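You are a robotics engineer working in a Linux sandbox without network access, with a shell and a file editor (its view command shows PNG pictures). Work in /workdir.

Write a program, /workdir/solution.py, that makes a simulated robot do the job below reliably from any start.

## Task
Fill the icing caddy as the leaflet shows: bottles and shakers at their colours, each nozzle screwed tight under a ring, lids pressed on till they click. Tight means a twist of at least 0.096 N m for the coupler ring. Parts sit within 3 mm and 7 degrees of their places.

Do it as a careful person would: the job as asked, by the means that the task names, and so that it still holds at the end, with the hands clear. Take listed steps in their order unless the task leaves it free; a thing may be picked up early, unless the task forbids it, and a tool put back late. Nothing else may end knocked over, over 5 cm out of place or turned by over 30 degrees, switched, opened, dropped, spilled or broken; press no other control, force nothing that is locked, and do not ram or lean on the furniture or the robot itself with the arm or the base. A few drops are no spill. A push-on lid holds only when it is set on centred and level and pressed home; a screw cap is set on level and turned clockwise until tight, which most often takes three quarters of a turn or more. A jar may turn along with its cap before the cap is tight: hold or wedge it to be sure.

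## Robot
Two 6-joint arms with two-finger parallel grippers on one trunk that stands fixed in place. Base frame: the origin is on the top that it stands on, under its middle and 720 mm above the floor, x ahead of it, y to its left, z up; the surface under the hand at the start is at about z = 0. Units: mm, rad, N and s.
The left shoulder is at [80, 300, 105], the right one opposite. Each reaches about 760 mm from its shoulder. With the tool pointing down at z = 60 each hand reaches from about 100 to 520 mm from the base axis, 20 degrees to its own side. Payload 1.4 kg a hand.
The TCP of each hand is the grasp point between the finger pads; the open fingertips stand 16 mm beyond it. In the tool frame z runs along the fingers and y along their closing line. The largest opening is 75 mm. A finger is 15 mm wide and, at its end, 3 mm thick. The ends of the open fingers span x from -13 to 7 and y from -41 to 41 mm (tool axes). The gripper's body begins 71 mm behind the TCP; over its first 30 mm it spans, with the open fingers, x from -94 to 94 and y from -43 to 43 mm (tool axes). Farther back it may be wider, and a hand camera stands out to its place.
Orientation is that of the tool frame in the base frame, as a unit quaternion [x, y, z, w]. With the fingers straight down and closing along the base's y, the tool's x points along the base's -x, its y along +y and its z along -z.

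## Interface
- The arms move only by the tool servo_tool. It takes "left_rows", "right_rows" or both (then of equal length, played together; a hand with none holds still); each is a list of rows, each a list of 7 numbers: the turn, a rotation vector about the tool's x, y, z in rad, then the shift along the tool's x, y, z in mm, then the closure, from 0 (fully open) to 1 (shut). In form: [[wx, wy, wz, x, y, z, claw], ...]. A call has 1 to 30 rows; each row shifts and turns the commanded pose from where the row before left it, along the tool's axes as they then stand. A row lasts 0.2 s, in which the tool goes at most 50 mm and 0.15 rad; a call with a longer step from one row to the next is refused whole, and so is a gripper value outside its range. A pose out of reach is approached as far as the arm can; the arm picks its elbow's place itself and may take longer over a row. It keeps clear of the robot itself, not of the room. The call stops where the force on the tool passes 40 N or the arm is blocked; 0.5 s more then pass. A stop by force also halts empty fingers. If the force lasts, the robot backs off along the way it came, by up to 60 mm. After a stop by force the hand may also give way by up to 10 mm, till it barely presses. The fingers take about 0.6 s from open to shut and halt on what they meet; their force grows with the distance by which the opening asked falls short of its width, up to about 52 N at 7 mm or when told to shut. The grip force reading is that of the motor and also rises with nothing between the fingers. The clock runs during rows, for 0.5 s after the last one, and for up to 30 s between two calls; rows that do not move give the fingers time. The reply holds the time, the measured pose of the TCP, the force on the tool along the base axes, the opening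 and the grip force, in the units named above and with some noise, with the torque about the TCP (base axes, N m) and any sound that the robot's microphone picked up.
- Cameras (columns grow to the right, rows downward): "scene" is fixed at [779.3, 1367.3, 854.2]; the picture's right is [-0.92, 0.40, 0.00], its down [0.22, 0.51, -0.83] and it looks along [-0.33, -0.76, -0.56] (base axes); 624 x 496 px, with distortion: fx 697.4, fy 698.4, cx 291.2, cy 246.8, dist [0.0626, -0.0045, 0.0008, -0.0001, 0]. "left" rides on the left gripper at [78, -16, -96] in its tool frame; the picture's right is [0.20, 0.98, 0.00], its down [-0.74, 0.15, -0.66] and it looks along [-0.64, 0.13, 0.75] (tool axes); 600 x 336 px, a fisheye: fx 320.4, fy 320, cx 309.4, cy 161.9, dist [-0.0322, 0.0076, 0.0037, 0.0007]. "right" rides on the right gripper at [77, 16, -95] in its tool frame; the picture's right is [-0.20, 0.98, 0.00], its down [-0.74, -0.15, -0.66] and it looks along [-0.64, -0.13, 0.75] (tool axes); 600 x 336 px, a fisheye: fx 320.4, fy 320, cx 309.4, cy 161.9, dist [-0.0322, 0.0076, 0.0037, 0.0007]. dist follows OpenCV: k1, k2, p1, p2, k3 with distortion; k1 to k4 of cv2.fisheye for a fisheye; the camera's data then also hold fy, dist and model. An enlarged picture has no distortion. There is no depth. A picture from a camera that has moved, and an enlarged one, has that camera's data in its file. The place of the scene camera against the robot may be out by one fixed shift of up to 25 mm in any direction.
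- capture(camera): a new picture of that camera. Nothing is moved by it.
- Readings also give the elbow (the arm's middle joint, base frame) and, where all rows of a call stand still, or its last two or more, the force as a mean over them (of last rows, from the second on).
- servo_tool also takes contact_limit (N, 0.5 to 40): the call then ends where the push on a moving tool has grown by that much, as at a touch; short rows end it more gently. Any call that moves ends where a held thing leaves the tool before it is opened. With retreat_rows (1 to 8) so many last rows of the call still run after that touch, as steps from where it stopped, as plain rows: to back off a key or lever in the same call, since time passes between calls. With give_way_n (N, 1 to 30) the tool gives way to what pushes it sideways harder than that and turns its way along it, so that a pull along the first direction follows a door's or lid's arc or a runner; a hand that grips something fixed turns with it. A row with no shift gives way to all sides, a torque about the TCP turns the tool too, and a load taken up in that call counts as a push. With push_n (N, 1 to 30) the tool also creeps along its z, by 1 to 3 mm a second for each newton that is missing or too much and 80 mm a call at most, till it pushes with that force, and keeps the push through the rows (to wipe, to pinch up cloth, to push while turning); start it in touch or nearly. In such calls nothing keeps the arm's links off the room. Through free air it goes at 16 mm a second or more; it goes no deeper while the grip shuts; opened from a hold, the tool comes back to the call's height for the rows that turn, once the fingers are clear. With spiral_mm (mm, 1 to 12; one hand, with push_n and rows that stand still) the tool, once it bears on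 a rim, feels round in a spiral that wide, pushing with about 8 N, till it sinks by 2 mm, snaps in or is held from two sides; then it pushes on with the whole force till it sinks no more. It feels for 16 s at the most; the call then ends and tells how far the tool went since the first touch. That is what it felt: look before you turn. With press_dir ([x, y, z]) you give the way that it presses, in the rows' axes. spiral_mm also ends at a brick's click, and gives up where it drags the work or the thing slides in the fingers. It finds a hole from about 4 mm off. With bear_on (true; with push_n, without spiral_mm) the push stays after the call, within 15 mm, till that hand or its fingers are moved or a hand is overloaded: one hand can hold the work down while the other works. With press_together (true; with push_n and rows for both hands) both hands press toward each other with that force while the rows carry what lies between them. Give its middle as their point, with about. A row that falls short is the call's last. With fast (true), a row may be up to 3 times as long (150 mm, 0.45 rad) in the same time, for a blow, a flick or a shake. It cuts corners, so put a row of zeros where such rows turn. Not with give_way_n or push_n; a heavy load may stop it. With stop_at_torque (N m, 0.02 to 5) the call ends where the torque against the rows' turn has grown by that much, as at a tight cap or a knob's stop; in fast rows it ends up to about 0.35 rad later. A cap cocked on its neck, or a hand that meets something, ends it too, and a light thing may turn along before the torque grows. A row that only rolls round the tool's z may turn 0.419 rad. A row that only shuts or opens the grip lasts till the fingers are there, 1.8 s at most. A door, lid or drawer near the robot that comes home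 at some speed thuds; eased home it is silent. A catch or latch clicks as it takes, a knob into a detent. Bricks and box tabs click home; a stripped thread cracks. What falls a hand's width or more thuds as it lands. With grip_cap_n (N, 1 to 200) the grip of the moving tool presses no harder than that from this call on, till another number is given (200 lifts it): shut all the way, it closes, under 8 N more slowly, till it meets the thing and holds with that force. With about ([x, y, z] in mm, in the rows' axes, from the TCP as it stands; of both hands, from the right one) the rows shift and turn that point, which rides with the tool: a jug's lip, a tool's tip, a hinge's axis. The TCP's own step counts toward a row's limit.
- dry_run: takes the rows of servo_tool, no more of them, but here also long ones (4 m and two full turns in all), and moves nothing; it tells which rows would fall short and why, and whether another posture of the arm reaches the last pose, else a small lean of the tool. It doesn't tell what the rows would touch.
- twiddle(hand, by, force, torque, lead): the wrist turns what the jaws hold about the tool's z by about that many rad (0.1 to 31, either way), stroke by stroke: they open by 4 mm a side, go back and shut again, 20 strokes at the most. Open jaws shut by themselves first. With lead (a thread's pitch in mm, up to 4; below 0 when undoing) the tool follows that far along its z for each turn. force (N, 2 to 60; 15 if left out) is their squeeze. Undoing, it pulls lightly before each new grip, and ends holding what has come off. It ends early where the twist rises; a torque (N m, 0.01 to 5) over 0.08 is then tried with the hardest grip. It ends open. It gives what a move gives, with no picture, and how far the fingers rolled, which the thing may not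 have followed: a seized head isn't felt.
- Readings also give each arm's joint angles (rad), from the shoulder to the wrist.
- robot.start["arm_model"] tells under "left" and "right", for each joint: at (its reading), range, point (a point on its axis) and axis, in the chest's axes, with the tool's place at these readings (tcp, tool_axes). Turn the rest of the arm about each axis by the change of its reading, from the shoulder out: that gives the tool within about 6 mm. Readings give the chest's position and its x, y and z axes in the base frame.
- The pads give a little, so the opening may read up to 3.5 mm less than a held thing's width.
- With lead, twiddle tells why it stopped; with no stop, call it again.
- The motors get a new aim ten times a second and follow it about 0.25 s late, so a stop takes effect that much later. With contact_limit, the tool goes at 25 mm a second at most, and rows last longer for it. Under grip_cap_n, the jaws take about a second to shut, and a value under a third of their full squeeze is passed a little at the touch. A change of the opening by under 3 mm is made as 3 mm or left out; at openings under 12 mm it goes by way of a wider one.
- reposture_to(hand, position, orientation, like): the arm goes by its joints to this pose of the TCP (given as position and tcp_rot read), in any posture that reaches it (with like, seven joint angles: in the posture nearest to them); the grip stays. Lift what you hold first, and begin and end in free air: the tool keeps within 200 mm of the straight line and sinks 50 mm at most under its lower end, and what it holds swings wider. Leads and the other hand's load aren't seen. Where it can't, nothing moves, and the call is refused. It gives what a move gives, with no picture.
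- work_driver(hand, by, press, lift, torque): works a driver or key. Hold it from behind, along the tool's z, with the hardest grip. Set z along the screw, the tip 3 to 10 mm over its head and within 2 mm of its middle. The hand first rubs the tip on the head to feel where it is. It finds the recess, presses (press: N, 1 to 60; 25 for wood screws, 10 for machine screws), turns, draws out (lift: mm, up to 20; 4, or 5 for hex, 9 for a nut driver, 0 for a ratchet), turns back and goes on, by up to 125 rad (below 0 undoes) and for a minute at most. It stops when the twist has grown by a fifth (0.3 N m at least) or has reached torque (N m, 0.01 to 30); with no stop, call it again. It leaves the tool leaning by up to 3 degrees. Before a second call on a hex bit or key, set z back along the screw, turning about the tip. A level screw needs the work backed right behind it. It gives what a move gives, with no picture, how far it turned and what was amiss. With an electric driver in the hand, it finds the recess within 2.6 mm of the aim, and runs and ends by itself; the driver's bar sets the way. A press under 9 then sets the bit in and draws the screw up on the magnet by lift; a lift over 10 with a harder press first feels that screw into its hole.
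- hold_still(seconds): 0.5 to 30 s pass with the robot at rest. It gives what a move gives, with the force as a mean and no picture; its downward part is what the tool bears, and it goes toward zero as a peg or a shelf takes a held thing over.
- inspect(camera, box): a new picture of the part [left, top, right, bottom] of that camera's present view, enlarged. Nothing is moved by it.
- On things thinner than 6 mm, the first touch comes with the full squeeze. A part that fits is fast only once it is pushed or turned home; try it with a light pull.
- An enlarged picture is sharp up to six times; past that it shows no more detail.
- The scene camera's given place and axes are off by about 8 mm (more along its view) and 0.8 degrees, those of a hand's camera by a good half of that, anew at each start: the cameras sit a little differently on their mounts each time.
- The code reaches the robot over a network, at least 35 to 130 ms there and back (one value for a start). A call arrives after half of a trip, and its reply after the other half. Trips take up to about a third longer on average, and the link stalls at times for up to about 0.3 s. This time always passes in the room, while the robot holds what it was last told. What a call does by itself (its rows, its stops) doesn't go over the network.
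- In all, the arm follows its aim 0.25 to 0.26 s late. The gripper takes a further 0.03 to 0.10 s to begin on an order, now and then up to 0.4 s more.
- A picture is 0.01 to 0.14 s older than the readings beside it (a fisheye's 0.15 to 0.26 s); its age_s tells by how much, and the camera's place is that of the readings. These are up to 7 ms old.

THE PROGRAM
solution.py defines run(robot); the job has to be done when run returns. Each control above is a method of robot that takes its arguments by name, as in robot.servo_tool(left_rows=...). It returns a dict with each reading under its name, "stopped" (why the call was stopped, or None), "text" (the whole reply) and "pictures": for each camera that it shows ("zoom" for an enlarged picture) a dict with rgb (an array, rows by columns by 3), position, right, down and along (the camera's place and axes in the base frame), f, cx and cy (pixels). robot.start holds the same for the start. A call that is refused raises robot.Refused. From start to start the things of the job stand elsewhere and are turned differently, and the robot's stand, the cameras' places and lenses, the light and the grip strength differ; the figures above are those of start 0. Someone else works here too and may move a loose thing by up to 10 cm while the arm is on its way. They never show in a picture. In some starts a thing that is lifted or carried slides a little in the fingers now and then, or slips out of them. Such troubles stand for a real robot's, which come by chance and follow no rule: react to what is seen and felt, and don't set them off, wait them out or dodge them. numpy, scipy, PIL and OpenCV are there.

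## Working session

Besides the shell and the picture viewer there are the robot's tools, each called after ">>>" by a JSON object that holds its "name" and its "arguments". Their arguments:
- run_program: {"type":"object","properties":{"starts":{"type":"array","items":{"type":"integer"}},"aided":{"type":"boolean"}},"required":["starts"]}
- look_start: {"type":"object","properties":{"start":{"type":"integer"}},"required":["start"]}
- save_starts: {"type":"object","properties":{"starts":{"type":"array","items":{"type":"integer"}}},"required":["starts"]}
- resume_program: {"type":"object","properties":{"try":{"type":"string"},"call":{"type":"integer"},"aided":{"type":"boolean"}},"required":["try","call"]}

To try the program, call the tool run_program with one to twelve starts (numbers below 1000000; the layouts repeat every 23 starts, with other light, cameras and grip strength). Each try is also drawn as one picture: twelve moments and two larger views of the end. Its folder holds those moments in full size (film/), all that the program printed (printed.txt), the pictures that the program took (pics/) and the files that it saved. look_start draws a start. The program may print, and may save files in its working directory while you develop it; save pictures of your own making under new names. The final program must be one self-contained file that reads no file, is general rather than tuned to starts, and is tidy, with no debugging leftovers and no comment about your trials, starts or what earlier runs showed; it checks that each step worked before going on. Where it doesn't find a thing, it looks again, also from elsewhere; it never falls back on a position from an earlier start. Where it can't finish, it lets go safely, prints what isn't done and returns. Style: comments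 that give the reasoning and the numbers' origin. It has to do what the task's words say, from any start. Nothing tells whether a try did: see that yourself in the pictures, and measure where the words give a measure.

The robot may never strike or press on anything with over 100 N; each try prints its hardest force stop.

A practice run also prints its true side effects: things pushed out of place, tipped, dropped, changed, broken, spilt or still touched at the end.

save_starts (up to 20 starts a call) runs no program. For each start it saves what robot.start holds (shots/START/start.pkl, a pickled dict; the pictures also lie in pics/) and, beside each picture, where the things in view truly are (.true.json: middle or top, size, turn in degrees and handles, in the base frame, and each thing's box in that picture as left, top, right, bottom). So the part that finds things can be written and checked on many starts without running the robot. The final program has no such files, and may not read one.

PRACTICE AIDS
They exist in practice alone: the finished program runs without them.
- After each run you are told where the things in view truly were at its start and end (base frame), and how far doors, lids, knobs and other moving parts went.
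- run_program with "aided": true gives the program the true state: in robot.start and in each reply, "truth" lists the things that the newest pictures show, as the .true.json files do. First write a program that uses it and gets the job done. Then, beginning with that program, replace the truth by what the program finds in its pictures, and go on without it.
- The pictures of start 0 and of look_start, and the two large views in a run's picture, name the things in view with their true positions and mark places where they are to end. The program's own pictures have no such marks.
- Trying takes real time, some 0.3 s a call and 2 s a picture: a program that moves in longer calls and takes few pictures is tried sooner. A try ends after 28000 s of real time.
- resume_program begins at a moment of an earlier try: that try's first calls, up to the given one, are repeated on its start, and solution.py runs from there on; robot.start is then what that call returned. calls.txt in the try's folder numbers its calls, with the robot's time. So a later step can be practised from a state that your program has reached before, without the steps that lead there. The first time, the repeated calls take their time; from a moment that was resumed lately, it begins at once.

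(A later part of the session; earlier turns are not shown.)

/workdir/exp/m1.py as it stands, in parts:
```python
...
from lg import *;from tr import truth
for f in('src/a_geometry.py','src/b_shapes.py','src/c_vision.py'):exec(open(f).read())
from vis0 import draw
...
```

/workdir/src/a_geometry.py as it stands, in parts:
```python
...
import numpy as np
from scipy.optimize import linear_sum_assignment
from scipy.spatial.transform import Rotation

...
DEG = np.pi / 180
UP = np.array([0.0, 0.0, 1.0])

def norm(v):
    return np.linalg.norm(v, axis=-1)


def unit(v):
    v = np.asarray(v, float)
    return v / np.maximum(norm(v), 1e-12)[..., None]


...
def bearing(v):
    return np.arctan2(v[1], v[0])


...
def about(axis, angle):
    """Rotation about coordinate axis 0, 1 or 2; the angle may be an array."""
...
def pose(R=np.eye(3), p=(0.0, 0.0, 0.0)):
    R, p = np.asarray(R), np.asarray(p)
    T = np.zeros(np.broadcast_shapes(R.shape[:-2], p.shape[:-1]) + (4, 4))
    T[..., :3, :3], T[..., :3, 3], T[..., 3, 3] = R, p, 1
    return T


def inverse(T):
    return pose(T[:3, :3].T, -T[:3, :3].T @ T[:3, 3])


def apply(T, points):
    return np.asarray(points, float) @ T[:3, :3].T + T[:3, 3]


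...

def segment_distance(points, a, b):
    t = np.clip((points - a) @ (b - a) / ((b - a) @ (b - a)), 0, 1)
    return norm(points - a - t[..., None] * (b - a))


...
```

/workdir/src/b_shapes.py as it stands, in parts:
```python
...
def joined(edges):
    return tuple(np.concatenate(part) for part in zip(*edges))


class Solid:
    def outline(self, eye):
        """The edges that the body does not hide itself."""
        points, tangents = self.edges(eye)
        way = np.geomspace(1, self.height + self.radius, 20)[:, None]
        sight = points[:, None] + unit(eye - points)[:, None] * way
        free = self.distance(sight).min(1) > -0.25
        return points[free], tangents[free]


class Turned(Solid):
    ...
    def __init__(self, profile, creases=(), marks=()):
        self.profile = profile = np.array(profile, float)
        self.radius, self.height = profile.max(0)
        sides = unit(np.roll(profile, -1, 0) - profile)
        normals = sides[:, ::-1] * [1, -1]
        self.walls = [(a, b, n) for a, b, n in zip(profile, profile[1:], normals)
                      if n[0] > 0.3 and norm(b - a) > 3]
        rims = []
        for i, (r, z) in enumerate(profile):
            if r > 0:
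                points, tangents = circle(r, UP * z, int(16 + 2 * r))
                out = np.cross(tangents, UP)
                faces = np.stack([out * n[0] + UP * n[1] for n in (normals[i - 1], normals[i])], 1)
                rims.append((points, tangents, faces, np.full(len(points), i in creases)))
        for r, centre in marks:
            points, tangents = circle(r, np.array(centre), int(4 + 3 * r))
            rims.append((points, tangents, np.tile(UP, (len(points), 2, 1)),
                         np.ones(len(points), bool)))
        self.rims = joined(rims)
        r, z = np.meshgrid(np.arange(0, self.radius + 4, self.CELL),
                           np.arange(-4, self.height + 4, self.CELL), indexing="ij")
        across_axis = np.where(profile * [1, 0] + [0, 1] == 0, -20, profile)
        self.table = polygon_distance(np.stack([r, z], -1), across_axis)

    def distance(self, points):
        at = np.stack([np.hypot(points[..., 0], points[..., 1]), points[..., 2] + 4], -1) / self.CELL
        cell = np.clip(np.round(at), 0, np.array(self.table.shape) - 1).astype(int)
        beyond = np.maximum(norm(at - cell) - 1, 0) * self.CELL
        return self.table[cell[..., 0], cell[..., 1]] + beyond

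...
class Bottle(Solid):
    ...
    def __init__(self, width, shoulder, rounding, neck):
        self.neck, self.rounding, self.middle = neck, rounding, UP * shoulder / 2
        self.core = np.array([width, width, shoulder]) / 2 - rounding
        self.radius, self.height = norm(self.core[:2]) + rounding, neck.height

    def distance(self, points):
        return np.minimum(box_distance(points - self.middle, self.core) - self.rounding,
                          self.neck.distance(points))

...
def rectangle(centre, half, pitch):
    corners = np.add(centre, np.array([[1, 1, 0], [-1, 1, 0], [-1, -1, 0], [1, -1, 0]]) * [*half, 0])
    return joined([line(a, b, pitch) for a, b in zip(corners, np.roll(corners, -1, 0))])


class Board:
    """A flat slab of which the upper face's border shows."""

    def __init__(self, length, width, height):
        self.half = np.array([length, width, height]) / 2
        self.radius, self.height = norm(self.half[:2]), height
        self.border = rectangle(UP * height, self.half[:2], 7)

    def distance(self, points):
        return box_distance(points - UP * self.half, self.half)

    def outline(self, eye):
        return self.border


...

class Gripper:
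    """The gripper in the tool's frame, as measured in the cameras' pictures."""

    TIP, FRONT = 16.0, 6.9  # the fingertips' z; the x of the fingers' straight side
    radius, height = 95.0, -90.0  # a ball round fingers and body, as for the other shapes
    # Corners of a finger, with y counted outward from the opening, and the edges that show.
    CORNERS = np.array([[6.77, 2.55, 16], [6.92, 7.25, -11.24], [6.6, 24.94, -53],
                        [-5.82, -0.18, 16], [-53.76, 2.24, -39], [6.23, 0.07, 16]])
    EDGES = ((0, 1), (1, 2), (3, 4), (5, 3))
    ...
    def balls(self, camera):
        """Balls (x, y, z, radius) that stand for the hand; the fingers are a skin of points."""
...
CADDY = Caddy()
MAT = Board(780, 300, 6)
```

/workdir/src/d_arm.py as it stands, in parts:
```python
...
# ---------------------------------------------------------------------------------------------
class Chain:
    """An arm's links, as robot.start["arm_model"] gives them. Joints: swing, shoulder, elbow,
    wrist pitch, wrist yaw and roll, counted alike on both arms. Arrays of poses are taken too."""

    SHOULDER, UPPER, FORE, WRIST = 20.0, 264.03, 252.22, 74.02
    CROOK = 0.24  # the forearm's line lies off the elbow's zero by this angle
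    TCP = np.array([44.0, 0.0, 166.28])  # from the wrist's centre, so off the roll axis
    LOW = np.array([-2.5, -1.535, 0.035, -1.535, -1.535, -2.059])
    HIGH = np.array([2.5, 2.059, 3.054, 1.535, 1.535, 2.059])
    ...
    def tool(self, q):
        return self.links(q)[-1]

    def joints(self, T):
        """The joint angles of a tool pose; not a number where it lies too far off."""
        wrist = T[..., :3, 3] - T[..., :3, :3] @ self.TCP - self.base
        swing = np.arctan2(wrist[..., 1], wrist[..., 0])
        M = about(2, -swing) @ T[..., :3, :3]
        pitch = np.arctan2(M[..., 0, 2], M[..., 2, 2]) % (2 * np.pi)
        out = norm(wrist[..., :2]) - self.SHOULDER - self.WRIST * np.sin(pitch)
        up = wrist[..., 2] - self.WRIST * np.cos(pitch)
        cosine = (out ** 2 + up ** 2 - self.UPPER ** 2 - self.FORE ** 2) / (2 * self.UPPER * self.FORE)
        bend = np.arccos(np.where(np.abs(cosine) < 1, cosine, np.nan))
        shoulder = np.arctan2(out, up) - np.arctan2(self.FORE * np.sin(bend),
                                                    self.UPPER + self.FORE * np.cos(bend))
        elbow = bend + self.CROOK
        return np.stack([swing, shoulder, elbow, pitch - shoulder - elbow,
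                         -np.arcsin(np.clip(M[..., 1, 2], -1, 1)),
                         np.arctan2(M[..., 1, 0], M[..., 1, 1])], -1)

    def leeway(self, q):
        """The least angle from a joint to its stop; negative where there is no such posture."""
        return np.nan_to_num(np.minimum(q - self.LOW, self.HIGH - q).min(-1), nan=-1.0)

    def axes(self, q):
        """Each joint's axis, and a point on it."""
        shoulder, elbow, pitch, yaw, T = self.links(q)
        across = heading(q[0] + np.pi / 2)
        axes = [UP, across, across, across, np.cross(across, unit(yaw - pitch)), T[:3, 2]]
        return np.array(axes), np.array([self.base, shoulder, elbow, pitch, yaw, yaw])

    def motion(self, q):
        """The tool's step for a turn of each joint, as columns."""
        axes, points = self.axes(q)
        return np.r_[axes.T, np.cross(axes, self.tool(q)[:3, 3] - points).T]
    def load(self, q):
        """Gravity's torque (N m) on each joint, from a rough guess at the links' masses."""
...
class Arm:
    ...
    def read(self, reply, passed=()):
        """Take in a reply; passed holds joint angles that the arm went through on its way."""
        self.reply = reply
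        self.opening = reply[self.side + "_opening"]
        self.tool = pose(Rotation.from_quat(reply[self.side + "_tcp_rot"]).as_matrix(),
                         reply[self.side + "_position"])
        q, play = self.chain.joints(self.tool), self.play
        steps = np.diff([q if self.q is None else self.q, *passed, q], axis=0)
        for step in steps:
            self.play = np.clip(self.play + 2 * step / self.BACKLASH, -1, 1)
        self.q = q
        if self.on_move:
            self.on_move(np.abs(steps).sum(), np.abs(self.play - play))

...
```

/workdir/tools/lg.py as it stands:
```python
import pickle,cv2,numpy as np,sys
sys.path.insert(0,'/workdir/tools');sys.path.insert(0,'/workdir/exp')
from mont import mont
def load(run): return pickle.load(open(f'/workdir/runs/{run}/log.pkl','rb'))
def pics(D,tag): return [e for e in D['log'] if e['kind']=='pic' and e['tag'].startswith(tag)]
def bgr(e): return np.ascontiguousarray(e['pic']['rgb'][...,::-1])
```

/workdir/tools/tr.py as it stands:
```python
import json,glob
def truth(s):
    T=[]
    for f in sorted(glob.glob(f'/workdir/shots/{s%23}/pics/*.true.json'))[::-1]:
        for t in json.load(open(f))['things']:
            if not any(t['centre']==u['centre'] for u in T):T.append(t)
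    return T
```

```bash
cd /workdir && cat src/e_world.py src/f_eyes.py; cat tools/dev.py tools/build.py
```

```text
# ---------------------------------------------------------------------------------------------
# What is where: one Kalman filter for the arm's errors, the camera's mount and all the things
# ---------------------------------------------------------------------------------------------
class Thing:
    """Something with a pose in its parent's frame (the base frame if it has none)."""

    def __init__(self, shape, index):
        self.shape, self.index = shape, index
        self.parent, self.local = None, np.eye(4)
        self.kind, self.score, self.colour = None, 0.0, None


class World:
    """The tool truly lies some degrees off its reading. That is put down to the joints: each has
    an offset, bends under its load, has play, and a slack that changes as the arm moves on.
    The first 24 states are these; then come six for each thing, as a step of its pose."""

    # Expected values and spreads in degrees (per N m for the bending), from views of the caddy.
    EXPECTED = np.array([[0] * 6, [0, 0.12, 0.12, 0.7, 0.7, 0], [0.12, 0, 0, 0.2, 0.25, 0.6], [0] * 6])
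    SPREADS = np.array([[0.5, 1.5, 1.5, 2.5, 2.5, 2.5], [0, 0.1, 0.1, 0.6, 0.6, 0],
                        [0.08, 0.05, 0.05, 0.15, 0.15, 0.3], [0.08, 0.1, 0.1, 0.15, 0.15, 0.25]])

    def __init__(self, arm, start):
        self.arm, self.chain, self.things = arm, arm.chain, []
        self.errors = self.EXPECTED.ravel() * DEG
        self.P = np.diag((self.SPREADS.ravel() * DEG) ** 2)
        arm.on_move = self.moved
        self.hand = Thing(Gripper(arm.opening), None)
        model = start["arm_model"][arm.side]
        U, _, Vt = np.linalg.svd(np.transpose(model["tool_axes"]))
        tool = pose(U @ Vt, model["tcp"] + UP * self.chain.base)
        self.given_mount = inverse(tool) @ camera_pose(start["pictures"][arm.side])
        # The task's figures for how a hand's camera sits on its mount.
        self.camera = self.add(None, self.given_mount, spread(0.35, 0.35, 4.5, 4.5), self.hand)
        self.things.clear()

    def add(self, shape, local, covariance, parent=None):
        taken = [t.index.start for t in self.things]
        start = next(i for i in itertools.count(30 if shape else 24, 6) if i not in taken)
        self.P = np.pad(self.P, (0, max(start + 6 - len(self.P), 0)))
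        thing = Thing(shape, slice(start, start + 6))
        self.things.append(thing)
        self.put(thing, local, covariance, parent)
        return thing

    def put(self, thing, local, covariance, parent=None):
        """Forget what was known of a thing's pose, and give it this one."""
        thing.parent, thing.local = parent, local
        self.P[thing.index] = self.P[:, thing.index] = 0
        self.P[thing.index, thing.index] = covariance

    def loosen(self, thing, covariance):
        self.P[thing.index, thing.index] += covariance

    def moved(self, travel, play_taken_up):
        """The slack is a new one after about half a radian of travel, or where play changes sides."""
        keep = np.exp(-travel / 0.5 - 0.1 * play_taken_up)
        self.errors[18:] *= keep
        self.P[18:24] *= keep[:, None]
        self.P[:, 18:24] *= keep
        self.P[18:24, 18:24] += np.diag((1 - keep ** 2) * (self.SPREADS[3] * DEG) ** 2)

    def error_terms(self, q, play):
        return np.hstack([np.eye(6), np.diag(self.chain.load(q)), -np.diag(play), np.eye(6)])

    def true_joints(self, q):
        return q + self.error_terms(q, self.arm.play) @ self.errors

    def read_joints(self, true):
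        """The readings at which the joints truly have these angles."""
        return 2 * true - self.true_joints(true)

    def pose(self, thing):
        if thing is self.hand:
            return self.chain.tool(self.true_joints(self.arm.q))
        return self.pose(thing.parent) @ thing.local if thing.parent else thing.local

    def sensitivity(self, thing):
        """The step of a thing's pose in the base frame for a change of each state."""
        J = np.zeros((6, len(self.P)))
        if thing is self.hand:
            q = self.arm.q
            J[:, :24] = self.chain.motion(self.true_joints(q)) @ self.error_terms(q, self.arm.play)
            return J
        R = np.eye(3)
        if thing.parent:
            R, J = self.pose(thing.parent)[:3, :3], self.sensitivity(thing.parent)
            J[3:] += np.cross(J[:3].T, R @ thing.local[:3, 3]).T
        J[:, thing.index] += np.kron(np.eye(2), R)
        return J

    def relative(self, thing, to):
        """A thing's pose in another's frame, and how it depends on the states."""
        A, B, JA, JB = self.pose(to), self.pose(thing), self.sensitivity(to), self.sensitivity(thing)
        JA[3:] += np.cross(JA[:3].T, B[:3, 3] - A[:3, 3]).T
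        return inverse(A) @ B, np.kron(np.eye(2), A[:3, :3].T) @ (JB - JA)

    def correct(self, change):
        self.errors += change[:24]
        for thing in self.things + [self.camera]:
            thing.local = stepped(thing.local, change[thing.index])

    def update(self, thing, to, guess, information, pull):
        """Take in a measurement of a relative pose, given in information form about a guess."""
        done = np.zeros(len(self.P))
        for _ in range(2):
            T, J = self.relative(thing, to)
            gain = self.P @ J.T @ np.linalg.inv(np.eye(6) + information @ J @ self.P @ J.T)
            change = gain @ (pull - information @ (step_between(guess, T) - J @ done))
            self.correct(change - done)
            done = change
        self.P -= gain @ information @ J @ self.P
        self.P = (self.P + self.P.T) / 2

    def cover(self, but):
        """A test of which points in the camera's frame lie behind things other than these."""
        camera = self.pose(self.camera)
        self.hand.shape.opening = self.arm.opening
        others = [(t.shape, inverse(camera) @ self.pose(t))
                  for t in self.things + [self.hand] if t not in but]

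        def hidden(points):
            length, rays, covered = norm(points), unit(points), np.zeros(len(points), bool)
            for shape, T in others:
                middle, size = apply(T, UP * shape.height / 2), np.hypot(shape.radius, shape.height / 2)
                along = rays @ middle
                near = (middle @ middle - along ** 2 < (size + 2) ** 2) & (along - size < length - 2)
                if near.any():
                    end = np.minimum(along + size, length - 2)[near, None]
                    at = end - (end - along[near, None] + size) * np.linspace(0, 1, 26) ** 1.5
                    gap = shape.distance(apply(inverse(T), rays[near, None] * at[..., None]))
                    # A margin for the other's own edge, but none where the two things touch.
                    covered[near] |= (gap < np.minimum(0.2 * (length[near, None] - at) - 0.8, 1.5)).any(1)
            return covered
        return hidden

    def fit(self, view, thing, tries=3):
        guess, J = self.relative(thing, self.camera)
        return Fit(view, thing.shape, guess, J @ self.P @ J.T + self.noise(thing, guess),
                   self.cover([thing]), tries)

    @staticmethod
    def noise(thing, T):
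        """What no fit gets below: a shape's size is known to some 0.1 mm, and so its distance."""
        size = thing.shape.radius
        middle = apply(T, UP * thing.shape.height / 2)
        floor = spread(0.06 + 6 / size, 0.06 + 6 / size, 0.15, norm(middle) * (0.001 + 0.08 / size))
        return in_axes(floor, turn_onto(UP, unit(middle)))

    def accept(self, thing, fit):
        soften = np.linalg.inv(np.eye(6) + fit.information @ self.noise(thing, fit.guess))
        self.update(thing, self.camera, fit.guess, soften @ fit.information, soften @ fit.pull)
# ---------------------------------------------------------------------------------------------
# Looking with the hand's camera
# ---------------------------------------------------------------------------------------------
def scan(view, camera, shape, rests, slack, wanted):
    """Poses on the table at which a shape's outline lies best on edges, as (merit, pose).

    The picture is taken in tiles; within one, the outline hardly changes and is only slid about.
    """
    tile, pad = 72, 300
    maps = view.edge_maps(slack)
    maps = np.pad(maps - 0.6 * maps.mean(0), ((0, 0), (pad, pad), (pad, pad)))  # clutter counts less
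    windows = np.lib.stride_tricks.sliding_window_view(maps, (tile, tile), (1, 2))[..., ::slack, ::slack]
    to_camera, middle, found = inverse(camera), UP * shape.height / 2, []

    def placed(rest, pixel):
        ray, centre = camera[:3, :3] @ view.ray(pixel), apply(rest, middle)
        hit = camera[:3, 3] + ray * (centre[2] + MAT.height - camera[2, 3]) / min(ray[2], -0.1)
        return shifted(rest, hit - centre)

    for centre in itertools.product(*(range(tile // 2, n, tile) for n in view.size)):
        if not wanted(placed(rests[0], centre)[:3, 3], 50):
            continue
        for rest in rests:
            _, pixels, normals = view.outline(shape, to_camera @ placed(rest, centre))
            every = 1 + len(pixels) // 90
            x, y = np.clip(np.round(pixels[::every]).astype(int) + pad - tile // 2,
                           0, view.size + 2 * pad - tile).T
            merit = windows[view.way(normals[::every]), y, x].mean(0)
            for _ in range(2):
                row, column = np.unravel_index(merit.argmax(), merit.shape)
                pixel = np.add(centre, np.array([column, row]) * slack - tile // 2)
                found.append((merit.max(), rest, pixel))
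                merit[max(row - 4, 0):row + 5, max(column - 4, 0):column + 5] = -1
    found.sort(key=lambda f: -f[0])
    return [(merit, placed(rest, pixel)) for merit, rest, pixel in found[:150]]


class Eyes:
    """Takes pictures, finds things in them, and tells the world what they show."""

    SEEN = 0.42  # true fits score 0.5 to 0.9; clutter and shadows stay under 0.4
    WIDE = (165, 0, 455, 175)  # the part of the view that the shut gripper leaves free

    def __init__(self, robot, world):
        self.robot, self.world, self.side = robot, world, world.arm.side
        self.lens = View(robot.start["pictures"][self.side])
        self.caddy = self.mat = self.labels = self.white = None

    def picture(self, box):
        return self.robot.inspect(camera=self.side, box=[int(n) for n in box])["pictures"]["zoom"]

    def take(self, picture):
        """The camera's place in a picture's data is a finer reading of the arm than the tool's."""
        self.world.arm.q = self.world.chain.joints(camera_pose(picture) @ inverse(self.world.given_mount))
        return picture

    def refit(self, view, thing, least=0.2):
        """Fit a thing where it is thought to be. True if it is seen, False if it is not there,
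        None if too little of it is in view to tell."""
        fit = self.world.fit(view, thing)
        log("fit", thing, fit, view)
        if fit.shown < least:
            return None
        if fit.score < self.SEEN:
            return False
        self.world.accept(thing, fit)
        if thing.kind and fit.shown > 0.7:
            thing.score = max(thing.score, fit.score)
        return True

    def colour(self, view, T, points, but):
        """The median colour at points of a thing with the pose T in the camera's frame."""
        points = apply(T, points)
        free = view.holds(view.pixel(points)) & ~self.world.cover(but)(points)
        if free.mean() < 0.4:
            return None
        return unit(np.median(view.sample(view.rgb, view.pixel(points[free])), 0))

    def floor(self, points):
        """The height of what lies under points, and how far they are outside the mat's edge."""
        outside = box_distance(apply(inverse(self.mat.local), points)[..., :2], MAT.half[:2])
        return MAT.height * (outside < 0), outside

    def resting(self, kind, T, across):
        """A pose set down on what lies under it, with its spread. On the mat's edge it may lean."""
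        height, outside = self.floor(apply(T, UP * kind.shape.height / 2))
        upright = lean(T) < 0.7
        edge = abs(outside) < (kind.foot if upright else kind.shape.height / 2) + across
        T = shifted(T, UP * ((3 if edge else height) - MAT.height))
        return T, spread(9 if edge else 0.3 if upright else 1, 10, across, 2 if edge else 0.3)

    def find_caddy(self, picture):
        """Seek the caddy at any turn. Till it is found, the camera may be 5 degrees off."""
        world, view = self.world, View(picture, 0.45)
        camera = world.pose(world.camera)
        rests = [pose(about(2, a * DEG)) for a in range(0, 360, 6)]
        doubt = in_axes(spread(3, 2, 5, 12), camera[:3, :3].T)
        fits = [Fit(view, CADDY, inverse(camera) @ T, doubt, world.cover([self.caddy]), 2)
                for _, T in scan(view, camera, CADDY, rests, 4, lambda *_: True)[:6]]
        best = max(fits, key=lambda fit: fit.merit)
        view = View(picture)
        fit = Fit(view, CADDY, best.pose, doubt / 10, world.cover([self.caddy]))
        log("caddy", fit.score, fit.shown)
        if fit.score < 0.55 or fit.shown < 0.6:
            return False
        T = camera @ fit.pose
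        level = pose(about(2, bearing(T[:3, 0])), [*T[:2, 3], MAT.height]), spread(0.05, 10, 40, 0.3)
        self.caddy = self.caddy or world.add(CADDY, *level)
        world.put(self.caddy, *level)
        world.accept(self.caddy, fit)
        if not self.mat:  # it lies square under the caddy, with more of it to the left
            self.mat = world.add(MAT, self.caddy.local @ pose(p=[-104.5, -17, -MAT.height]),
                                 spread(0.02, 1, 8, 0.1))
        return True

    def read_labels(self, view):
        T, _ = self.world.relative(self.caddy, self.world.camera)
        patch = rectangle(UP * 0, (12, 2.5), 3)[0]
        colours = [self.colour(view, T, at + patch, [self.caddy])
                   for at in (*CADDY.labels, CADDY.labels[5] + [32, 0, 0] + [0, 9, 0])]
        if all(c is not None for c in colours):
            *self.labels, self.white = colours

    def plausible(self, kind, colour):
        """Bottles and shakers have a label's colour, rings are as white as the caddy, lids teal."""
        if colour is None:
            return False
        if kind in (BOTTLES, SHAKERS):
            labels = self.labels[:4] if kind is BOTTLES else self.labels[4:]
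            return norm(labels - colour).min() < 0.27
        red, green, _ = colour / self.white
        return {RINGS: norm(colour - self.white) < 0.13, LIDS: green > 1.15 * red,
                NOZZLES: green < 1.15 * red}[kind]

    def vacant(self, point, margin):
        """Whether a loose part could lie within a margin of this point of the table."""
        x, y, _ = apply(inverse(self.mat.local), point)
        on_caddy = box_distance(apply(inverse(self.caddy.local), point)[:2], CADDY.half[:2])
        to_robot = min(norm(point[:2]), norm(point[:2] - self.world.chain.base[:2]))
        return min(MAT.half[1] + 25 - y, MAT.half[0] + 200 - abs(x), on_caddy - 8, to_robot - 52) > -margin

    def discover(self, picture, kinds):
        """Add the loose parts of these kinds that a picture shows and that are not yet known."""
        world = self.world
        camera, view, coarse = world.pose(world.camera), View(picture), View(picture, 0.5)
        for kind in kinds:
            shape, tried = kind.shape, []
            small = kind in (NOZZLES, RINGS, LIDS)
            rests = kind.standing + (kind.fallen if kind.may_lie else [])
            for merit, T in scan(view if small else coarse, camera, shape, rests, 2, self.vacant):
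                middle = apply(T, UP * shape.height / 2)
                seen_at = apply(inverse(camera), [middle])
                if merit < 0.14 or len(tried) > kind.count + 6:
                    break
                if sum(norm(middle - p) < 15 for p in tried) > 1 or not self.vacant(middle, 0) \
                        or self.occupied(middle, kind) or world.cover([])(seen_at)[0]:
                    continue
                tried.append(middle)
                T, doubt = self.resting(kind, T, 2.5)
                fit = Fit(view, shape, inverse(camera) @ T,
                          in_axes(doubt + spread(0.5, 0, 0, 3), camera[:3, :3].T), world.cover([]), 2)
                colour = self.colour(view, fit.pose, kind.paint, [])
                log("candidate", kind, merit, fit, view, colour, middle)
                if fit.score > self.SEEN and fit.shown > 0.55 and self.plausible(kind, colour):
                    thing = world.add(shape, T, doubt + spread(0, 0, 20, 0))
                    thing.kind, thing.colour, thing.score = kind, colour, fit.score
                    world.accept(thing, fit)

    def occupied(self, point, kind):
        world = self.world
        return any(t.shape.distance(apply(inverse(world.pose(t)), point)) < kind.foot - 6
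                   for t in world.things if t.kind)

    def survey(self, kinds):
        """One wide picture: check on what is known, and seek parts of these kinds."""
        world, picture = self.world, self.take(self.picture(self.WIDE))
        view = View(picture)
        if self.refit(view, self.caddy) and not self.labels:
            self.read_labels(view)
        self.refit(view, self.mat, 0.1)
        for thing in [t for t in world.things if t.kind and not t.parent]:
            if self.refit(view, thing, 0.7) is False and thing.score < 0.55:
                world.things.remove(thing)
        if self.labels:
            self.discover(picture, kinds)
import sys,glob,time,pickle,types
sys.path.insert(0,'/workdir/tools')
from lg import *
from tr import truth
for f in sorted(glob.glob('/workdir/src/*.py')):exec(compile(open(f).read(),f,'exec'))
np.set_printoptions(precision=2,suppress=True,linewidth=200)
def paint(v):return np.ascontiguousarray(v.rgb[...,::-1]).clip(0,255).astype(np.uint8)
def dots(o,u,col=(255,0,255),r=8):
    for p in u:
        if abs(p).max()<5000: cv2.circle(o,(int(p[0]*8),int(p[1]*8)),r,col,-1,cv2.LINE_AA,3)
    return o
SH={'icing bottle':BOTTLE,'icing nozzle':NOZZLE,'coupler ring':RING,'sprinkle shaker':SHAKER,'shaker lid':LID}
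import sys,glob
parts=sorted(glob.glob('/workdir/src/*.py'))+sys.argv[1:]
open('/workdir/solution.py','w').write('\n\n'.join(open(p).read().rstrip('\n')+'\n' for p in parts))
```

```bash
cd /workdir && cat exp/e3.py exp/e4.py exp/h4.py tools/lg.py tools/tr.py tools/mont.py; ls runs; cat shots/0/pics/000_scene.true.json 2>/dev/null | head -c 1500; ls shots/0 shots/0/pics
```

```text
import pickle
def run(robot):
    sc=robot.start['pictures']['scene'];p=np.array(sc['position']);al=np.array(sc['along'])
    side='left' if (p-al*p[2]/al[2])[1]>0 else 'right'
    a=Arm(robot,side);L=[];ch=a.chain
    def pic(tag,box):
        r=robot.inspect(camera=side,box=box);L.append(dict(kind='pic',tag=tag,pic=list(r['pictures'].values())[0],q=a.q,play=a.play,opening=a.opening,box=box,text=r['text']))
    def go(*legs,tag='move',**kw):
        q0=a.q;lag,off=a.lag.copy(),a.offset.copy();a.follow(*legs,**kw);L.append(dict(kind='move',tag=tag,q0=q0,goal=np.atleast_2d(legs[-1][0])[-1],q=a.q,cmd=ch.joints(a.command),lag=lag,off=off,text=a.reply['text']))
    def look(b,tilt): 
        sg=1 if side=='left' else -1
        return np.array([b*DEG+sg*.45,-.15,1.58,1.45,.6*sg,-1.95*sg] if tilt<50 else [b*DEG+sg*.2,.05,1.35,.92,.6*sg,-1.95*sg])
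    q=np.array([a.q[0],-.15,1.5,1.4,0,0]);go((q,1))
    pic('fingers',[130,60,500,336])
    a.closure=1.
    bs=[70,35,0,-35,-70]
    for i,b in enumerate(bs):
        for t in ((36,70) if i%2==0 else (70,36)):
            go((look(b,t),1));pic('survey',[125,0,495,336])
    if int(os.getcwd().split('start')[-1])%23<6:
      rng=np.random.default_rng(1)
      for b,r in ((-30,400),(-10,330)) if side=='left' else ((-30,330),(-50,390)):
        T=pose(about(2,b*DEG)@about(1,np.pi-.03)@about(2,.4),ch.base*[1,1,0]+heading(b*DEG)*r+UP*90)
        q=look(b,36);go((q,1));go((ch.joints(shifted(T,UP*40)),1),(ch.joints(T),.2),tag='hover')
        for k in range(4):
            T=shifted(T,rng.normal(size=3)*[2,2,0]);q=ch.joints(T);way=np.where(np.abs(q-ch.joints(shifted(T,UP)))>2e-4,np.sign(q-ch.joints(shifted(T,UP))),1)
            for j in range(2):
                go((ch.joints(shifted(T,UP*6))-way*.008,.3),(q,.1),tag='settle%d'%j)
            go((ch.joints(shifted(T,-UP*5)),.1),tag='down5');go((ch.joints(shifted(T,-UP*20)),.15),tag='down20');go((ch.joints(shifted(T,UP*10)),.3),tag='up')
        for k in range(6):
            T=shifted(T,rng.normal(size=3)*1.5);go((ch.joints(T),.1),tag='nudge')
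    pickle.dump(dict(log=L,start=robot.start,side=side),open('log.pkl','wb'))
import os
import pickle
def run(robot):
    sc=robot.start['pictures']['scene'];p=np.array(sc['position']);al=np.array(sc['along'])
    side='left' if (p-al*p[2]/al[2])[1]>0 else 'right'
    a=Arm(robot,side);L=[];ch=a.chain
    a.follow((np.array([a.q[0],-.15,1.5,1.4,0,0]),1))
    b=-30*DEG;T=pose(about(2,b)@about(1,np.pi-.03)@about(2,.4),ch.base*[1,1,0]+heading(b)*380+UP*90)
    q0=ch.joints(T);a.follow((np.array([b,-.15,1.5,1.4,0,0]),1),(q0,.7))
    def go(C,tag):
        a.send(np.atleast_2d(C));L.append(dict(tag=tag,c=np.atleast_2d(C)[-1],q=a.q,f=a.reply[side+'_wrist_force'],m=a.reply[side+'_moment'],q0=q0))
    way=np.array([1,1,1,-1,1,1.])
    go(q0-.05*way,'init')
    for k in np.arange(-.02,.061,.003):go(q0+k*way,'up')
    for k in range(3):go(a.chain.joints(a.command),'wait')
    for k in np.arange(.03,-.061,-.003):go(q0+k*way,'down')
    # decaying dither
    rng=np.random.default_rng(0)
    for rep in range(5):
      d=rng.normal(size=6)*.006
      for name,amps in (('dither1',np.linspace(.05,0,14)*(-1)**np.arange(14)),('dither2',np.repeat(np.linspace(.04,0,10)*(-1)**np.arange(10),2))):
        go(q0+.04*way*rng.choice([-1,1],6),'off');go(q0+d+amps[:,None]*way*[.5,1,1,1,.8,.8],name)
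    # constant-speed runs that stop dead
    for rep in range(4):
      for v in (.004,.012,.03):
        go(q0-.07*way,'off');go(q0+np.arange(.02,-.07,-v)[::-1,None]*way,'ramp%g'%v)
    pickle.dump(dict(log=L,side=side),open('log.pkl','wb'))
exec(open('tools/dev.py').read())
LOG=[]
def log(*a):LOG.append(a)
for run in sys.argv[1:]:
    D=load(run);s=int(run.split('start')[1]);rb=types.SimpleNamespace(start=D['start']);arm=Arm(rb,D['side']);W=World(arm,D['start']);Y=Eyes(rb,W);LOG.clear()
    def at(e):
        q=arm.q;Y.take(e['pic']);W.moved(np.abs(q-arm.q).sum(),np.abs(arm.play-e['play']));arm.play,arm.opening=e['play'],e['opening'];W.hand.shape.opening=arm.opening;Y.picture=lambda box:e['pic'];return e['pic']
    t0=time.time();Y.refit(View(at(pics(D,'fingers')[0])),W.hand)
    E=pics(D,'survey')
    for k in(4,7,3):
        if Y.find_caddy(at(E[k])):break
    print(run,[l[1:] for l in LOG if l[0]=='caddy'],time.time()-t0)
    for e in E[k:]+E[:k]:at(e);Y.survey(KINDS)
    print(time.time()-t0,'labels',np.array(Y.labels+[Y.white]).round(2).tolist())
    T=truth(s)
    for t in W.things:
        if t.kind:
            m=apply(t.local,UP*t.shape.height/2);u=min((u for u in T if SH[u['name']] is t.shape),key=lambda u:norm(m-u['centre']))
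            print('  ',t.kind.name,m-u['centre'],round(lean(t.local)/DEG),u['tilt'],'%.2f'%t.score,t.colour)
    print('  rejected',[(l[1].name,round(float(l[2]),2),round(float(l[3].score),2),round(float(l[3].shown),1),l[6][:2].round().tolist()) for l in LOG if l[0]=='candidate' and l[3].score>.33 and not Y.occupied(l[6],l[1])],sum(l[0]=='candidate' for l in LOG))
import pickle,cv2,numpy as np,sys
sys.path.insert(0,'/workdir/tools');sys.path.insert(0,'/workdir/exp')
from mont import mont
def load(run): return pickle.load(open(f'/workdir/runs/{run}/log.pkl','rb'))
def pics(D,tag): return [e for e in D['log'] if e['kind']=='pic' and e['tag'].startswith(tag)]
def bgr(e): return np.ascontiguousarray(e['pic']['rgb'][...,::-1])
import json,glob
def truth(s):
    T=[]
    for f in sorted(glob.glob(f'/workdir/shots/{s%23}/pics/*.true.json'))[::-1]:
        for t in json.load(open(f))['things']:
            if not any(t['centre']==u['centre'] for u in T):T.append(t)
    return T
import sys,cv2,numpy as np
def mont(files,cols,scale=1.0,labels=None):
    ims=[cv2.imread(f) if isinstance(f,str) else f for f in files]
    h=max(i.shape[0] for i in ims); w=max(i.shape[1] for i in ims)
    out=[]
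    for k,i in enumerate(ims):
        o=np.zeros((h,w,3),np.uint8); o[:i.shape[0],:i.shape[1]]=i
        o=cv2.resize(o,None,fx=scale,fy=scale,interpolation=cv2.INTER_CUBIC if scale>1 else cv2.INTER_AREA)
        lab=labels[k] if labels else (files[k][-28:] if isinstance(files[k],str) else str(k))
        cv2.putText(o,lab,(4,14),0,0.45,(0,0,0),3);cv2.putText(o,lab,(4,14),0,0.45,(255,255,255),1)
        out.append(o)
    while len(out)%cols: out.append(np.zeros_like(out[0]))
    return np.vstack([np.hstack(out[i:i+cols]) for i in range(0,len(out),cols)])
if __name__=='__main__':
    cv2.imwrite(sys.argv[1],mont(sys.argv[4:],int(sys.argv[2]),float(sys.argv[3])))
003_start2
004_start3
005_start3
006_start20
007_start2
007_start3
007_start8
008_start2
008_start3
009_start0
009_start2
009_start3
010_start2
010_start3
{"time_s": 0.0, "things": [{"name": "sprinkle shaker", "centre": [423.0, 673.0, 26.0], "size": [32.0, 32.0, 52.0], "yaw": 99.0, "tilt": 0, "foot_top_z": [0.0, 52.0], "box": [319, 381, 340, 418]}, {"name": "icing bottle", "centre": [587.0, 429.0, 49.0], "size": [40.0, 40.0, 86.0], "yaw": -18.0, "tilt": 0, "foot_top_z": [6.0, 92.0], "box": [169, 300, 195, 348]}, {"name": "icing nozzle", "centre": [267.0, 379.0, 16.0], "size": [24.0, 22.0, 32.0], "yaw": 74.0, "tilt": 0, "foot_top_z": [0.0, 32.0], "box": [327, 270, 339, 288]}, {"name": "icing bottle", "centre": [658.0, 339.0, 49.0], "size": [40.0, 40.0, 86.0], "yaw": -135.0, "tilt": 0, "foot_top_z": [6.0, 92.0], "box": [113, 282, 147, 329]}, {"name": "icing nozzle", "centre": [160.0, 235.0, 16.0], "size": [24.0, 22.0, 32.0], "yaw": 90.0, "tilt": 0, "foot_top_z": [0.0, 32.0], "box": [342, 222, 352, 238]}, {"name": "icing bottle", "centre": [634.0, 520.0, 49.0], "size": [40.0, 40.0, 86.0], "yaw": 33.0, "tilt": 0, "foot_top_z":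 [6.0, 92.0], "box": [153, 341, 189, 394]}, {"name": "icing nozzle", "centre": [270.0, 233.0, 22.0], "size": [24.0, 22.0, 32.0], "yaw": 160.0, "tilt": 0, "foot_top_z": [6.0, 38.0], "box": [295, 231, 306, 247]}, {"name": "icing bottle", "centre": [718.0, 400.0, 49.0], "size": [40.0, 40.0, 86.0], "yaw": -135.0, "tilt": 0, "foot_top_z": [6.0, 92.0], "box": [85, 311, 121, 360]}, {"name": "icing nozzle", "centre": [194.0, 252.0, 8.0], "size": [24.0, 22.0, 32.0], "yaw": -135.0, "tilt": 105, "foot_top_z": [-12.0, 27.shots/0:
pics
start.pkl

shots/0/pics:
000_left.json
000_left.png
000_left.true.json
000_right.json
000_right.png
000_right.true.json
000_scene.json
000_scene.png
000_scene.true.json
```

View /workdir/start0/pics/000_scene.png

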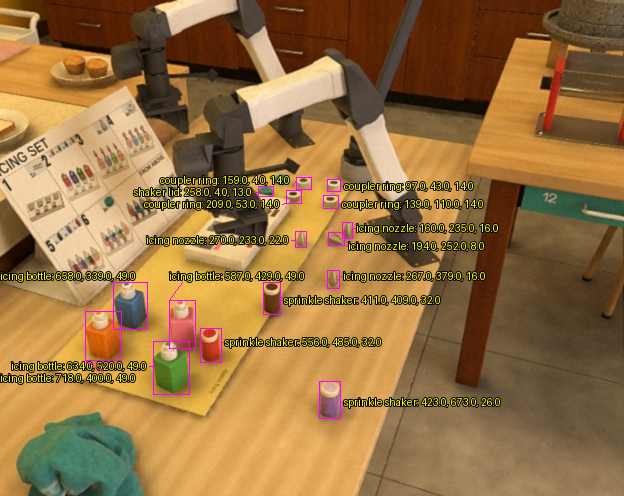

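```bash
cd /workdir && python3 - <<'EOF'
import re
p='src/d_arm.py';s=open(p).read()
old=s[s.index("        out = norm(wrist[..., :2]) - self.SHOULDER"):s.index("    def leeway")]
new='''        out = norm(wrist[..., :2]) - self.SHOULDER - self.WRIST * np.sin(pitch)
        shoulder, elbow = self.fold(out, wrist[..., 2] - self.WRIST * np.cos(pitch))
        return np.stack([swing, shoulder, elbow, pitch - shoulder - elbow,
                         -np.arcsin(np.clip(M[..., 1, 2], -1, 1)),
                         np.arctan2(M[..., 1, 0], M[..., 1, 1])], -1)

    def fold(self, out, up):
        """The shoulder's and elbow's angles that bring the forearm's end so far from the shoulder."""
        cosine = (out ** 2 + up ** 2 - self.UPPER ** 2 - self.FORE ** 2) / (2 * self.UPPER * self.FORE)
        bend = np.arccos(np.where(np.abs(cosine) < 1, cosine, np.nan))
        offset = np.arctan2(self.FORE * np.sin(bend), self.UPPER + self.FORE * np.cos(bend))
        return np.arctan2(out, up) - offset, bend + self.CROOK

    def raised(self, q, lift, outward):
        """Postures with the wrist moved up and outward. The hand keeps its pitch while it can."""
        swing, shoulder, elbow, pitch, yaw, roll = np.moveaxis(q, -1, 0)
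        fore, pitch = shoulder + elbow - self.CROOK, shoulder + elbow + pitch
        up = self.UPPER * np.cos(shoulder) + self.FORE * np.cos(fore) + lift
        out = self.UPPER * np.sin(shoulder) + self.FORE * np.sin(fore) + outward
        farthest = np.sqrt(np.maximum((self.UPPER + self.FORE - 0.5) ** 2 - up ** 2, 0))
        shoulder, elbow = self.fold(np.minimum(out, farthest), up)
        pitch = np.minimum(pitch - shoulder - elbow, np.maximum(q[..., 3], self.HIGH[3] - 0.04))
        return np.stack(np.broadcast_arrays(swing, shoulder, elbow, pitch, yaw, roll), -1)

'''
s=s.replace(old,new)
open(p,'w').write(s)

p='src/a_geometry.py';s=open(p).read()
s=s.replace('''def segment_distance(points, a, b):
    t = np.clip((points - a) @ (b - a) / ((b - a) @ (b - a)), 0, 1)
    return norm(points - a - t[..., None] * (b - a))''','''def segment_distance(points, a, b):
    t = np.clip(dot(points - a, b - a) / dot(b - a, b - a), 0, 1)
    return norm(points - a - t[..., None] * (b - a))''')
s=s.replace('''def norm(v):
    return np.linalg.norm(v, axis=-1)
''','''def dot(a, b):
    return np.einsum("...i,...i->...", a, b)


def norm(v):
    return np.sqrt(dot(v, v))
''')
s=s.replace('''    return np.asarray(points, float) @ T[:3, :3].T + T[:3, 3]
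''','''    """Points moved by a pose, or by each of an array of poses."""
    shift = T[:3, 3] if T.ndim == 2 else T[..., None, :3, 3]
    return np.asarray(points, float) @ np.swapaxes(T[..., :3, :3], -1, -2) + shift
''')
s=s.replace("from scipy.optimize import linear_sum_assignment\n","from scipy.ndimage import gaussian_filter1d, minimum_filter\nfrom scipy.optimize import linear_sum_assignment\n")
open(p,'w').write(s)
EOF
cat > src/ee_room.py <<'EOF'
# ---------------------------------------------------------------------------------------------
# Keeping clear: distances from the arm to all else, and routes. Joint angles are true ones here.
# ---------------------------------------------------------------------------------------------
class Room:
    LIFTS = np.array([0, 12, 25, 40, 57, 76, 98, 122, 150, 180, 215])
    SIDES = np.array([-120, -90, -60, -30, 0, 30, 60])

    def __init__(self, world, start):
        self.world, self.chain = world, world.chain
        self.unknown = 280.0  # below this height something may stand unseen: at first the leaflet
        side = "right" if world.arm.side == "left" else "left"
        idle, base = Chain(side), self.chain.base
        *joints, tool = idle.links(idle.joints(tool_pose(start, side)))
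        joints += [tool[:3, 3]]
        # Rods as their ends and radius: the mast with its foot, this arm's column, the idle arm.
        self.rods = [(UP * -40, UP * 25, 47), (UP * 25, UP * 70, 38), (UP * 70, [-165, 0, 600], 22),
                     (base - UP * 105, base, 36), (base - UP * 10, base, 52)]
        self.rods += [(a, b, 100) for a, b in zip(joints, joints[1:])]

    def gaps(self, q, balls, but=()):
        """For each posture, the least gap to the table or mat, and to everything else.

        The balls ride with the tool. The farther one is from the TCP, the less sure its place.
        """
        world = self.world
        shoulder, elbow, pitch, yaw, T = self.chain.links(q)
        motor = np.cross(unit(yaw - pitch), about(2, q[:, 0])[..., 1])  # the yaw motor stands out
        links = [(elbow + pitch) / 2, (elbow + 3 * pitch) / 4, pitch, yaw, yaw + 62 * motor]
        hand = apply(T, balls[:, :3])
        points = np.concatenate([hand, np.stack(links, 1)], 1)
        radii = np.r_[balls[:, 3] + 0.04 * np.maximum(norm(balls[:, :3]) - 40, 0), 40, 40, 55, 45, 42]
        below, beside = points[..., 2] - self.unknown, np.full(points.shape[:2], 200.0)
        if world.mat:
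            on_mat = apply(inverse(world.mat.local), points)
            below = np.minimum(below, MAT.distance(on_mat))
            # The leaflet stands from 20 mm behind the mat, 270 high and leaning back by 28 degrees.
            leaflet = (on_mat - [0, MAT.half[1] + 12, 0]) @ [0, -np.cos(25 * DEG), np.sin(25 * DEG)]
            beside = np.maximum(leaflet, on_mat[..., 2] - 290)
        solids = [(t.shape, world.pose(t)) for t in world.things
                  if t not in but and t is not world.mat and t is not world.held]
        for shape, at in solids + [(PLATE, pose(p=self.chain.base * [1, 1, 0]))]:
            near = norm(points - apply(at, UP * shape.height / 2)) < shape.size + radii + 40
            beside[near] = np.minimum(beside[near], shape.distance(apply(inverse(at), points[near])))
        for a, b, radius in self.rods:
            near = segment_distance(T[:, :3, 3], a, np.array(b)) < radius + 300
            beside[near] = np.minimum(beside[near], segment_distance(points[near], a, np.array(b)) - radius)
        own = segment_distance(hand, shoulder[:, None], elbow[:, None]) - 30 - balls[:, 3]
        return (below - radii).min(1), np.minimum((beside - radii).min(1), own.min(1))

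    def route(self, start, goal, balls, headroom):
        """A path between two postures and its least gap. It is the straight one, with the wrist
        lifted and moved in or out where that keeps it clear and some headroom over the table."""
        probes = apply(self.chain.tool(np.linspace(start, goal, 9)), [[0, 0, 30], [90, 0, -100]])
        count = int(norm(np.diff(probes, axis=0)).sum(0).max() / 24) + 3
        straight = np.linspace(start, goal, count)[:, None, None]
        grid = self.chain.raised(straight, self.LIFTS[:, None], self.SIDES)
        able = self.chain.leeway(grid) > min(self.chain.leeway(straight).min() - 0.01, 0.02)
        below, beside = np.full((2,) + able.shape, -50.0)
        below[able], beside[able] = self.gaps(grid[able], balls)
        gap = np.minimum(below, beside)
        cost = (1 + self.LIFTS[:, None] / 100 + np.abs(self.SIDES) / 100
                + np.maximum(headroom - below, 0) / 10 + np.exp(np.minimum(22 - gap, 50) / 3))
        first, last = ((i, 0, list(self.SIDES).index(0)) for i in (0, count - 1))
        total = np.full(cost.shape, np.inf)
        for _ in range(count + 2 * len(self.LIFTS) + len(self.SIDES)):
            total = cost + minimum_filter(total, 3)
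            total[last] = 0
        cells = [first]
        while cells[-1] != last:
            corner = np.maximum(np.array(cells[-1]) - 1, 0)
            around = total[tuple(slice(a, b + 2) for a, b in zip(corner, cells[-1]))]
            cells.append(tuple(corner + np.unravel_index(around.argmin(), around.shape)))
        cells = tuple(np.transpose(cells))
        path = gaussian_filter1d(grid[cells], 0.8, axis=0, mode="nearest")
        return np.vstack([path[1:-1], goal]), gap[cells][1:].min()
EOF
python3 - <<'EOF'
p='/workdir/src/b_shapes.py';s=open(p).read()
s=s.replace('''class Solid:
    def outline(self, eye):''','''class Solid:
    @property
    def size(self):
        """The radius of a ball round the shape's middle that holds it."""
        return np.hypot(self.radius, self.height / 2)

    def outline(self, eye):''')
s=s.replace('class Board:','class Board(Solid):').replace('class Gripper:','class Gripper(Solid):')
s=s.replace('''        self.rims = joined(rims)
''','''        self.rims = joined(rims)
        self.skin = self.rims[0]
''')
s=s.replace('''        self.radius, self.height = norm(self.core[:2]) + rounding, neck.height
''','''        self.radius, self.height = norm(self.core[:2]) + rounding, neck.height
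        self.skin = np.vstack([neck.skin] + [rectangle(UP * z, (width / 2,) * 2, 4)[0]
                                             for z in np.linspace(0, shoulder, 4)])
''')
s=s.replace("MAT = Board(780, 300, 6)\n","MAT = Board(780, 300, 6)\nPLATE = Board(72, 200, 14)  # under an arm's column\n")
open(p,'w').write(s)
p='/workdir/src/d_arm.py';s=open(p).read()
s=s.replace('''        self.tool = pose(Rotation.from_quat(reply[self.side + "_tcp_rot"]).as_matrix(),
                         reply[self.side + "_position"])
''','''        self.tool = tool_pose(reply, self.side)
''')
s=s.replace('''class Chain:''','''def tool_pose(reply, side):
    return pose(Rotation.from_quat(reply[side + "_tcp_rot"]).as_matrix(), reply[side + "_position"])


class Chain:''')
open(p,'w').write(s)
p='/workdir/src/e_world.py';s=open(p).read()
s=s.replace("        self.things.clear()\n","        self.things.clear()\n        self.caddy = self.mat = self.held = None\n")
s=s.replace("middle, size = apply(T, UP * shape.height / 2), np.hypot(shape.radius, shape.height / 2)","middle, size = apply(T, UP * shape.height / 2), shape.size")
open(p,'w').write(s)
p='/workdir/src/f_eyes.py';s=open(p).read()
s=s.replace("self.caddy = self.mat = self.labels","self.labels").replace("self.caddy","self.world.caddy").replace("self.mat","self.world.mat")
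open(p,'w').write(s)
EOF
cat > exp/t1.py <<'EOF'
exec(open('tools/dev.py').read())
# parts in the mat frame, using the typical caddy poses
for s in range(23):
    T=truth(s)
    st=pickle.load(open(f'shots/{s}/start.pkl','rb'));sc=st['pictures']['scene'];p=np.array(sc['position']);al=np.array(sc['along']);aim=p-al*p[2]/al[2]
    side='left' if aim[1]>0 else 'right';b=Chain(side).base
    out=[]
    for t in T:
        if t['tilt']>45:
            c=np.array(t['centre'])-b
            out.append((t['name'][-6:],int(norm(c[:2])),int(bearing(c)/DEG),t['yaw']))
    print(s,side,aim[:2].round(),out)
EOF
export OPENBLAS_NUM_THREADS=1; python3 exp/t1.py
```

```text
0 left [267. 203.] [('nozzle', 142, -19, -135.0)]
1 left [340. 177.] [('shaker', 525, 31, 43.0)]
2 right [ 272. -280.] [('nozzle', 278, -79, -94.0)]
3 left [324. 174.] [('shaker', 372, 26, -136.0)]
4 left [294. 276.] []
5 left [447. 230.] [('shaker', 606, 33, -141.0)]
6 left [361. 164.] [('shaker', 485, 29, -129.0)]
7 right [ 273. -255.] []
8 left [269. 257.] []
9 left [278. 263.] []
10 right [ 205. -233.] [('nozzle', 244, -77, 94.0)]
11 left [366. 185.] []
12 left [357. 208.] []
13 left [327. 299.] []
14 left [432. 214.] [('shaker', 581, 32, -130.0), ('nozzle', 129, -49, 38.0)]
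15 left [262. 205.] []
16 left [379. 349.] []
17 left [436. 275.] []
18 left [518. 212.] [('shaker', 618, 33, -134.0), ('nozzle', 171, -5, -142.0)]
19 right [ 196. -274.] []
20 left [532. 135.] []
21 left [345. 287.] [('nozzle', 120, -1, -126.0)]
22 left [307. 195.] [('nozzle', 147, -18, 6.0)]
```

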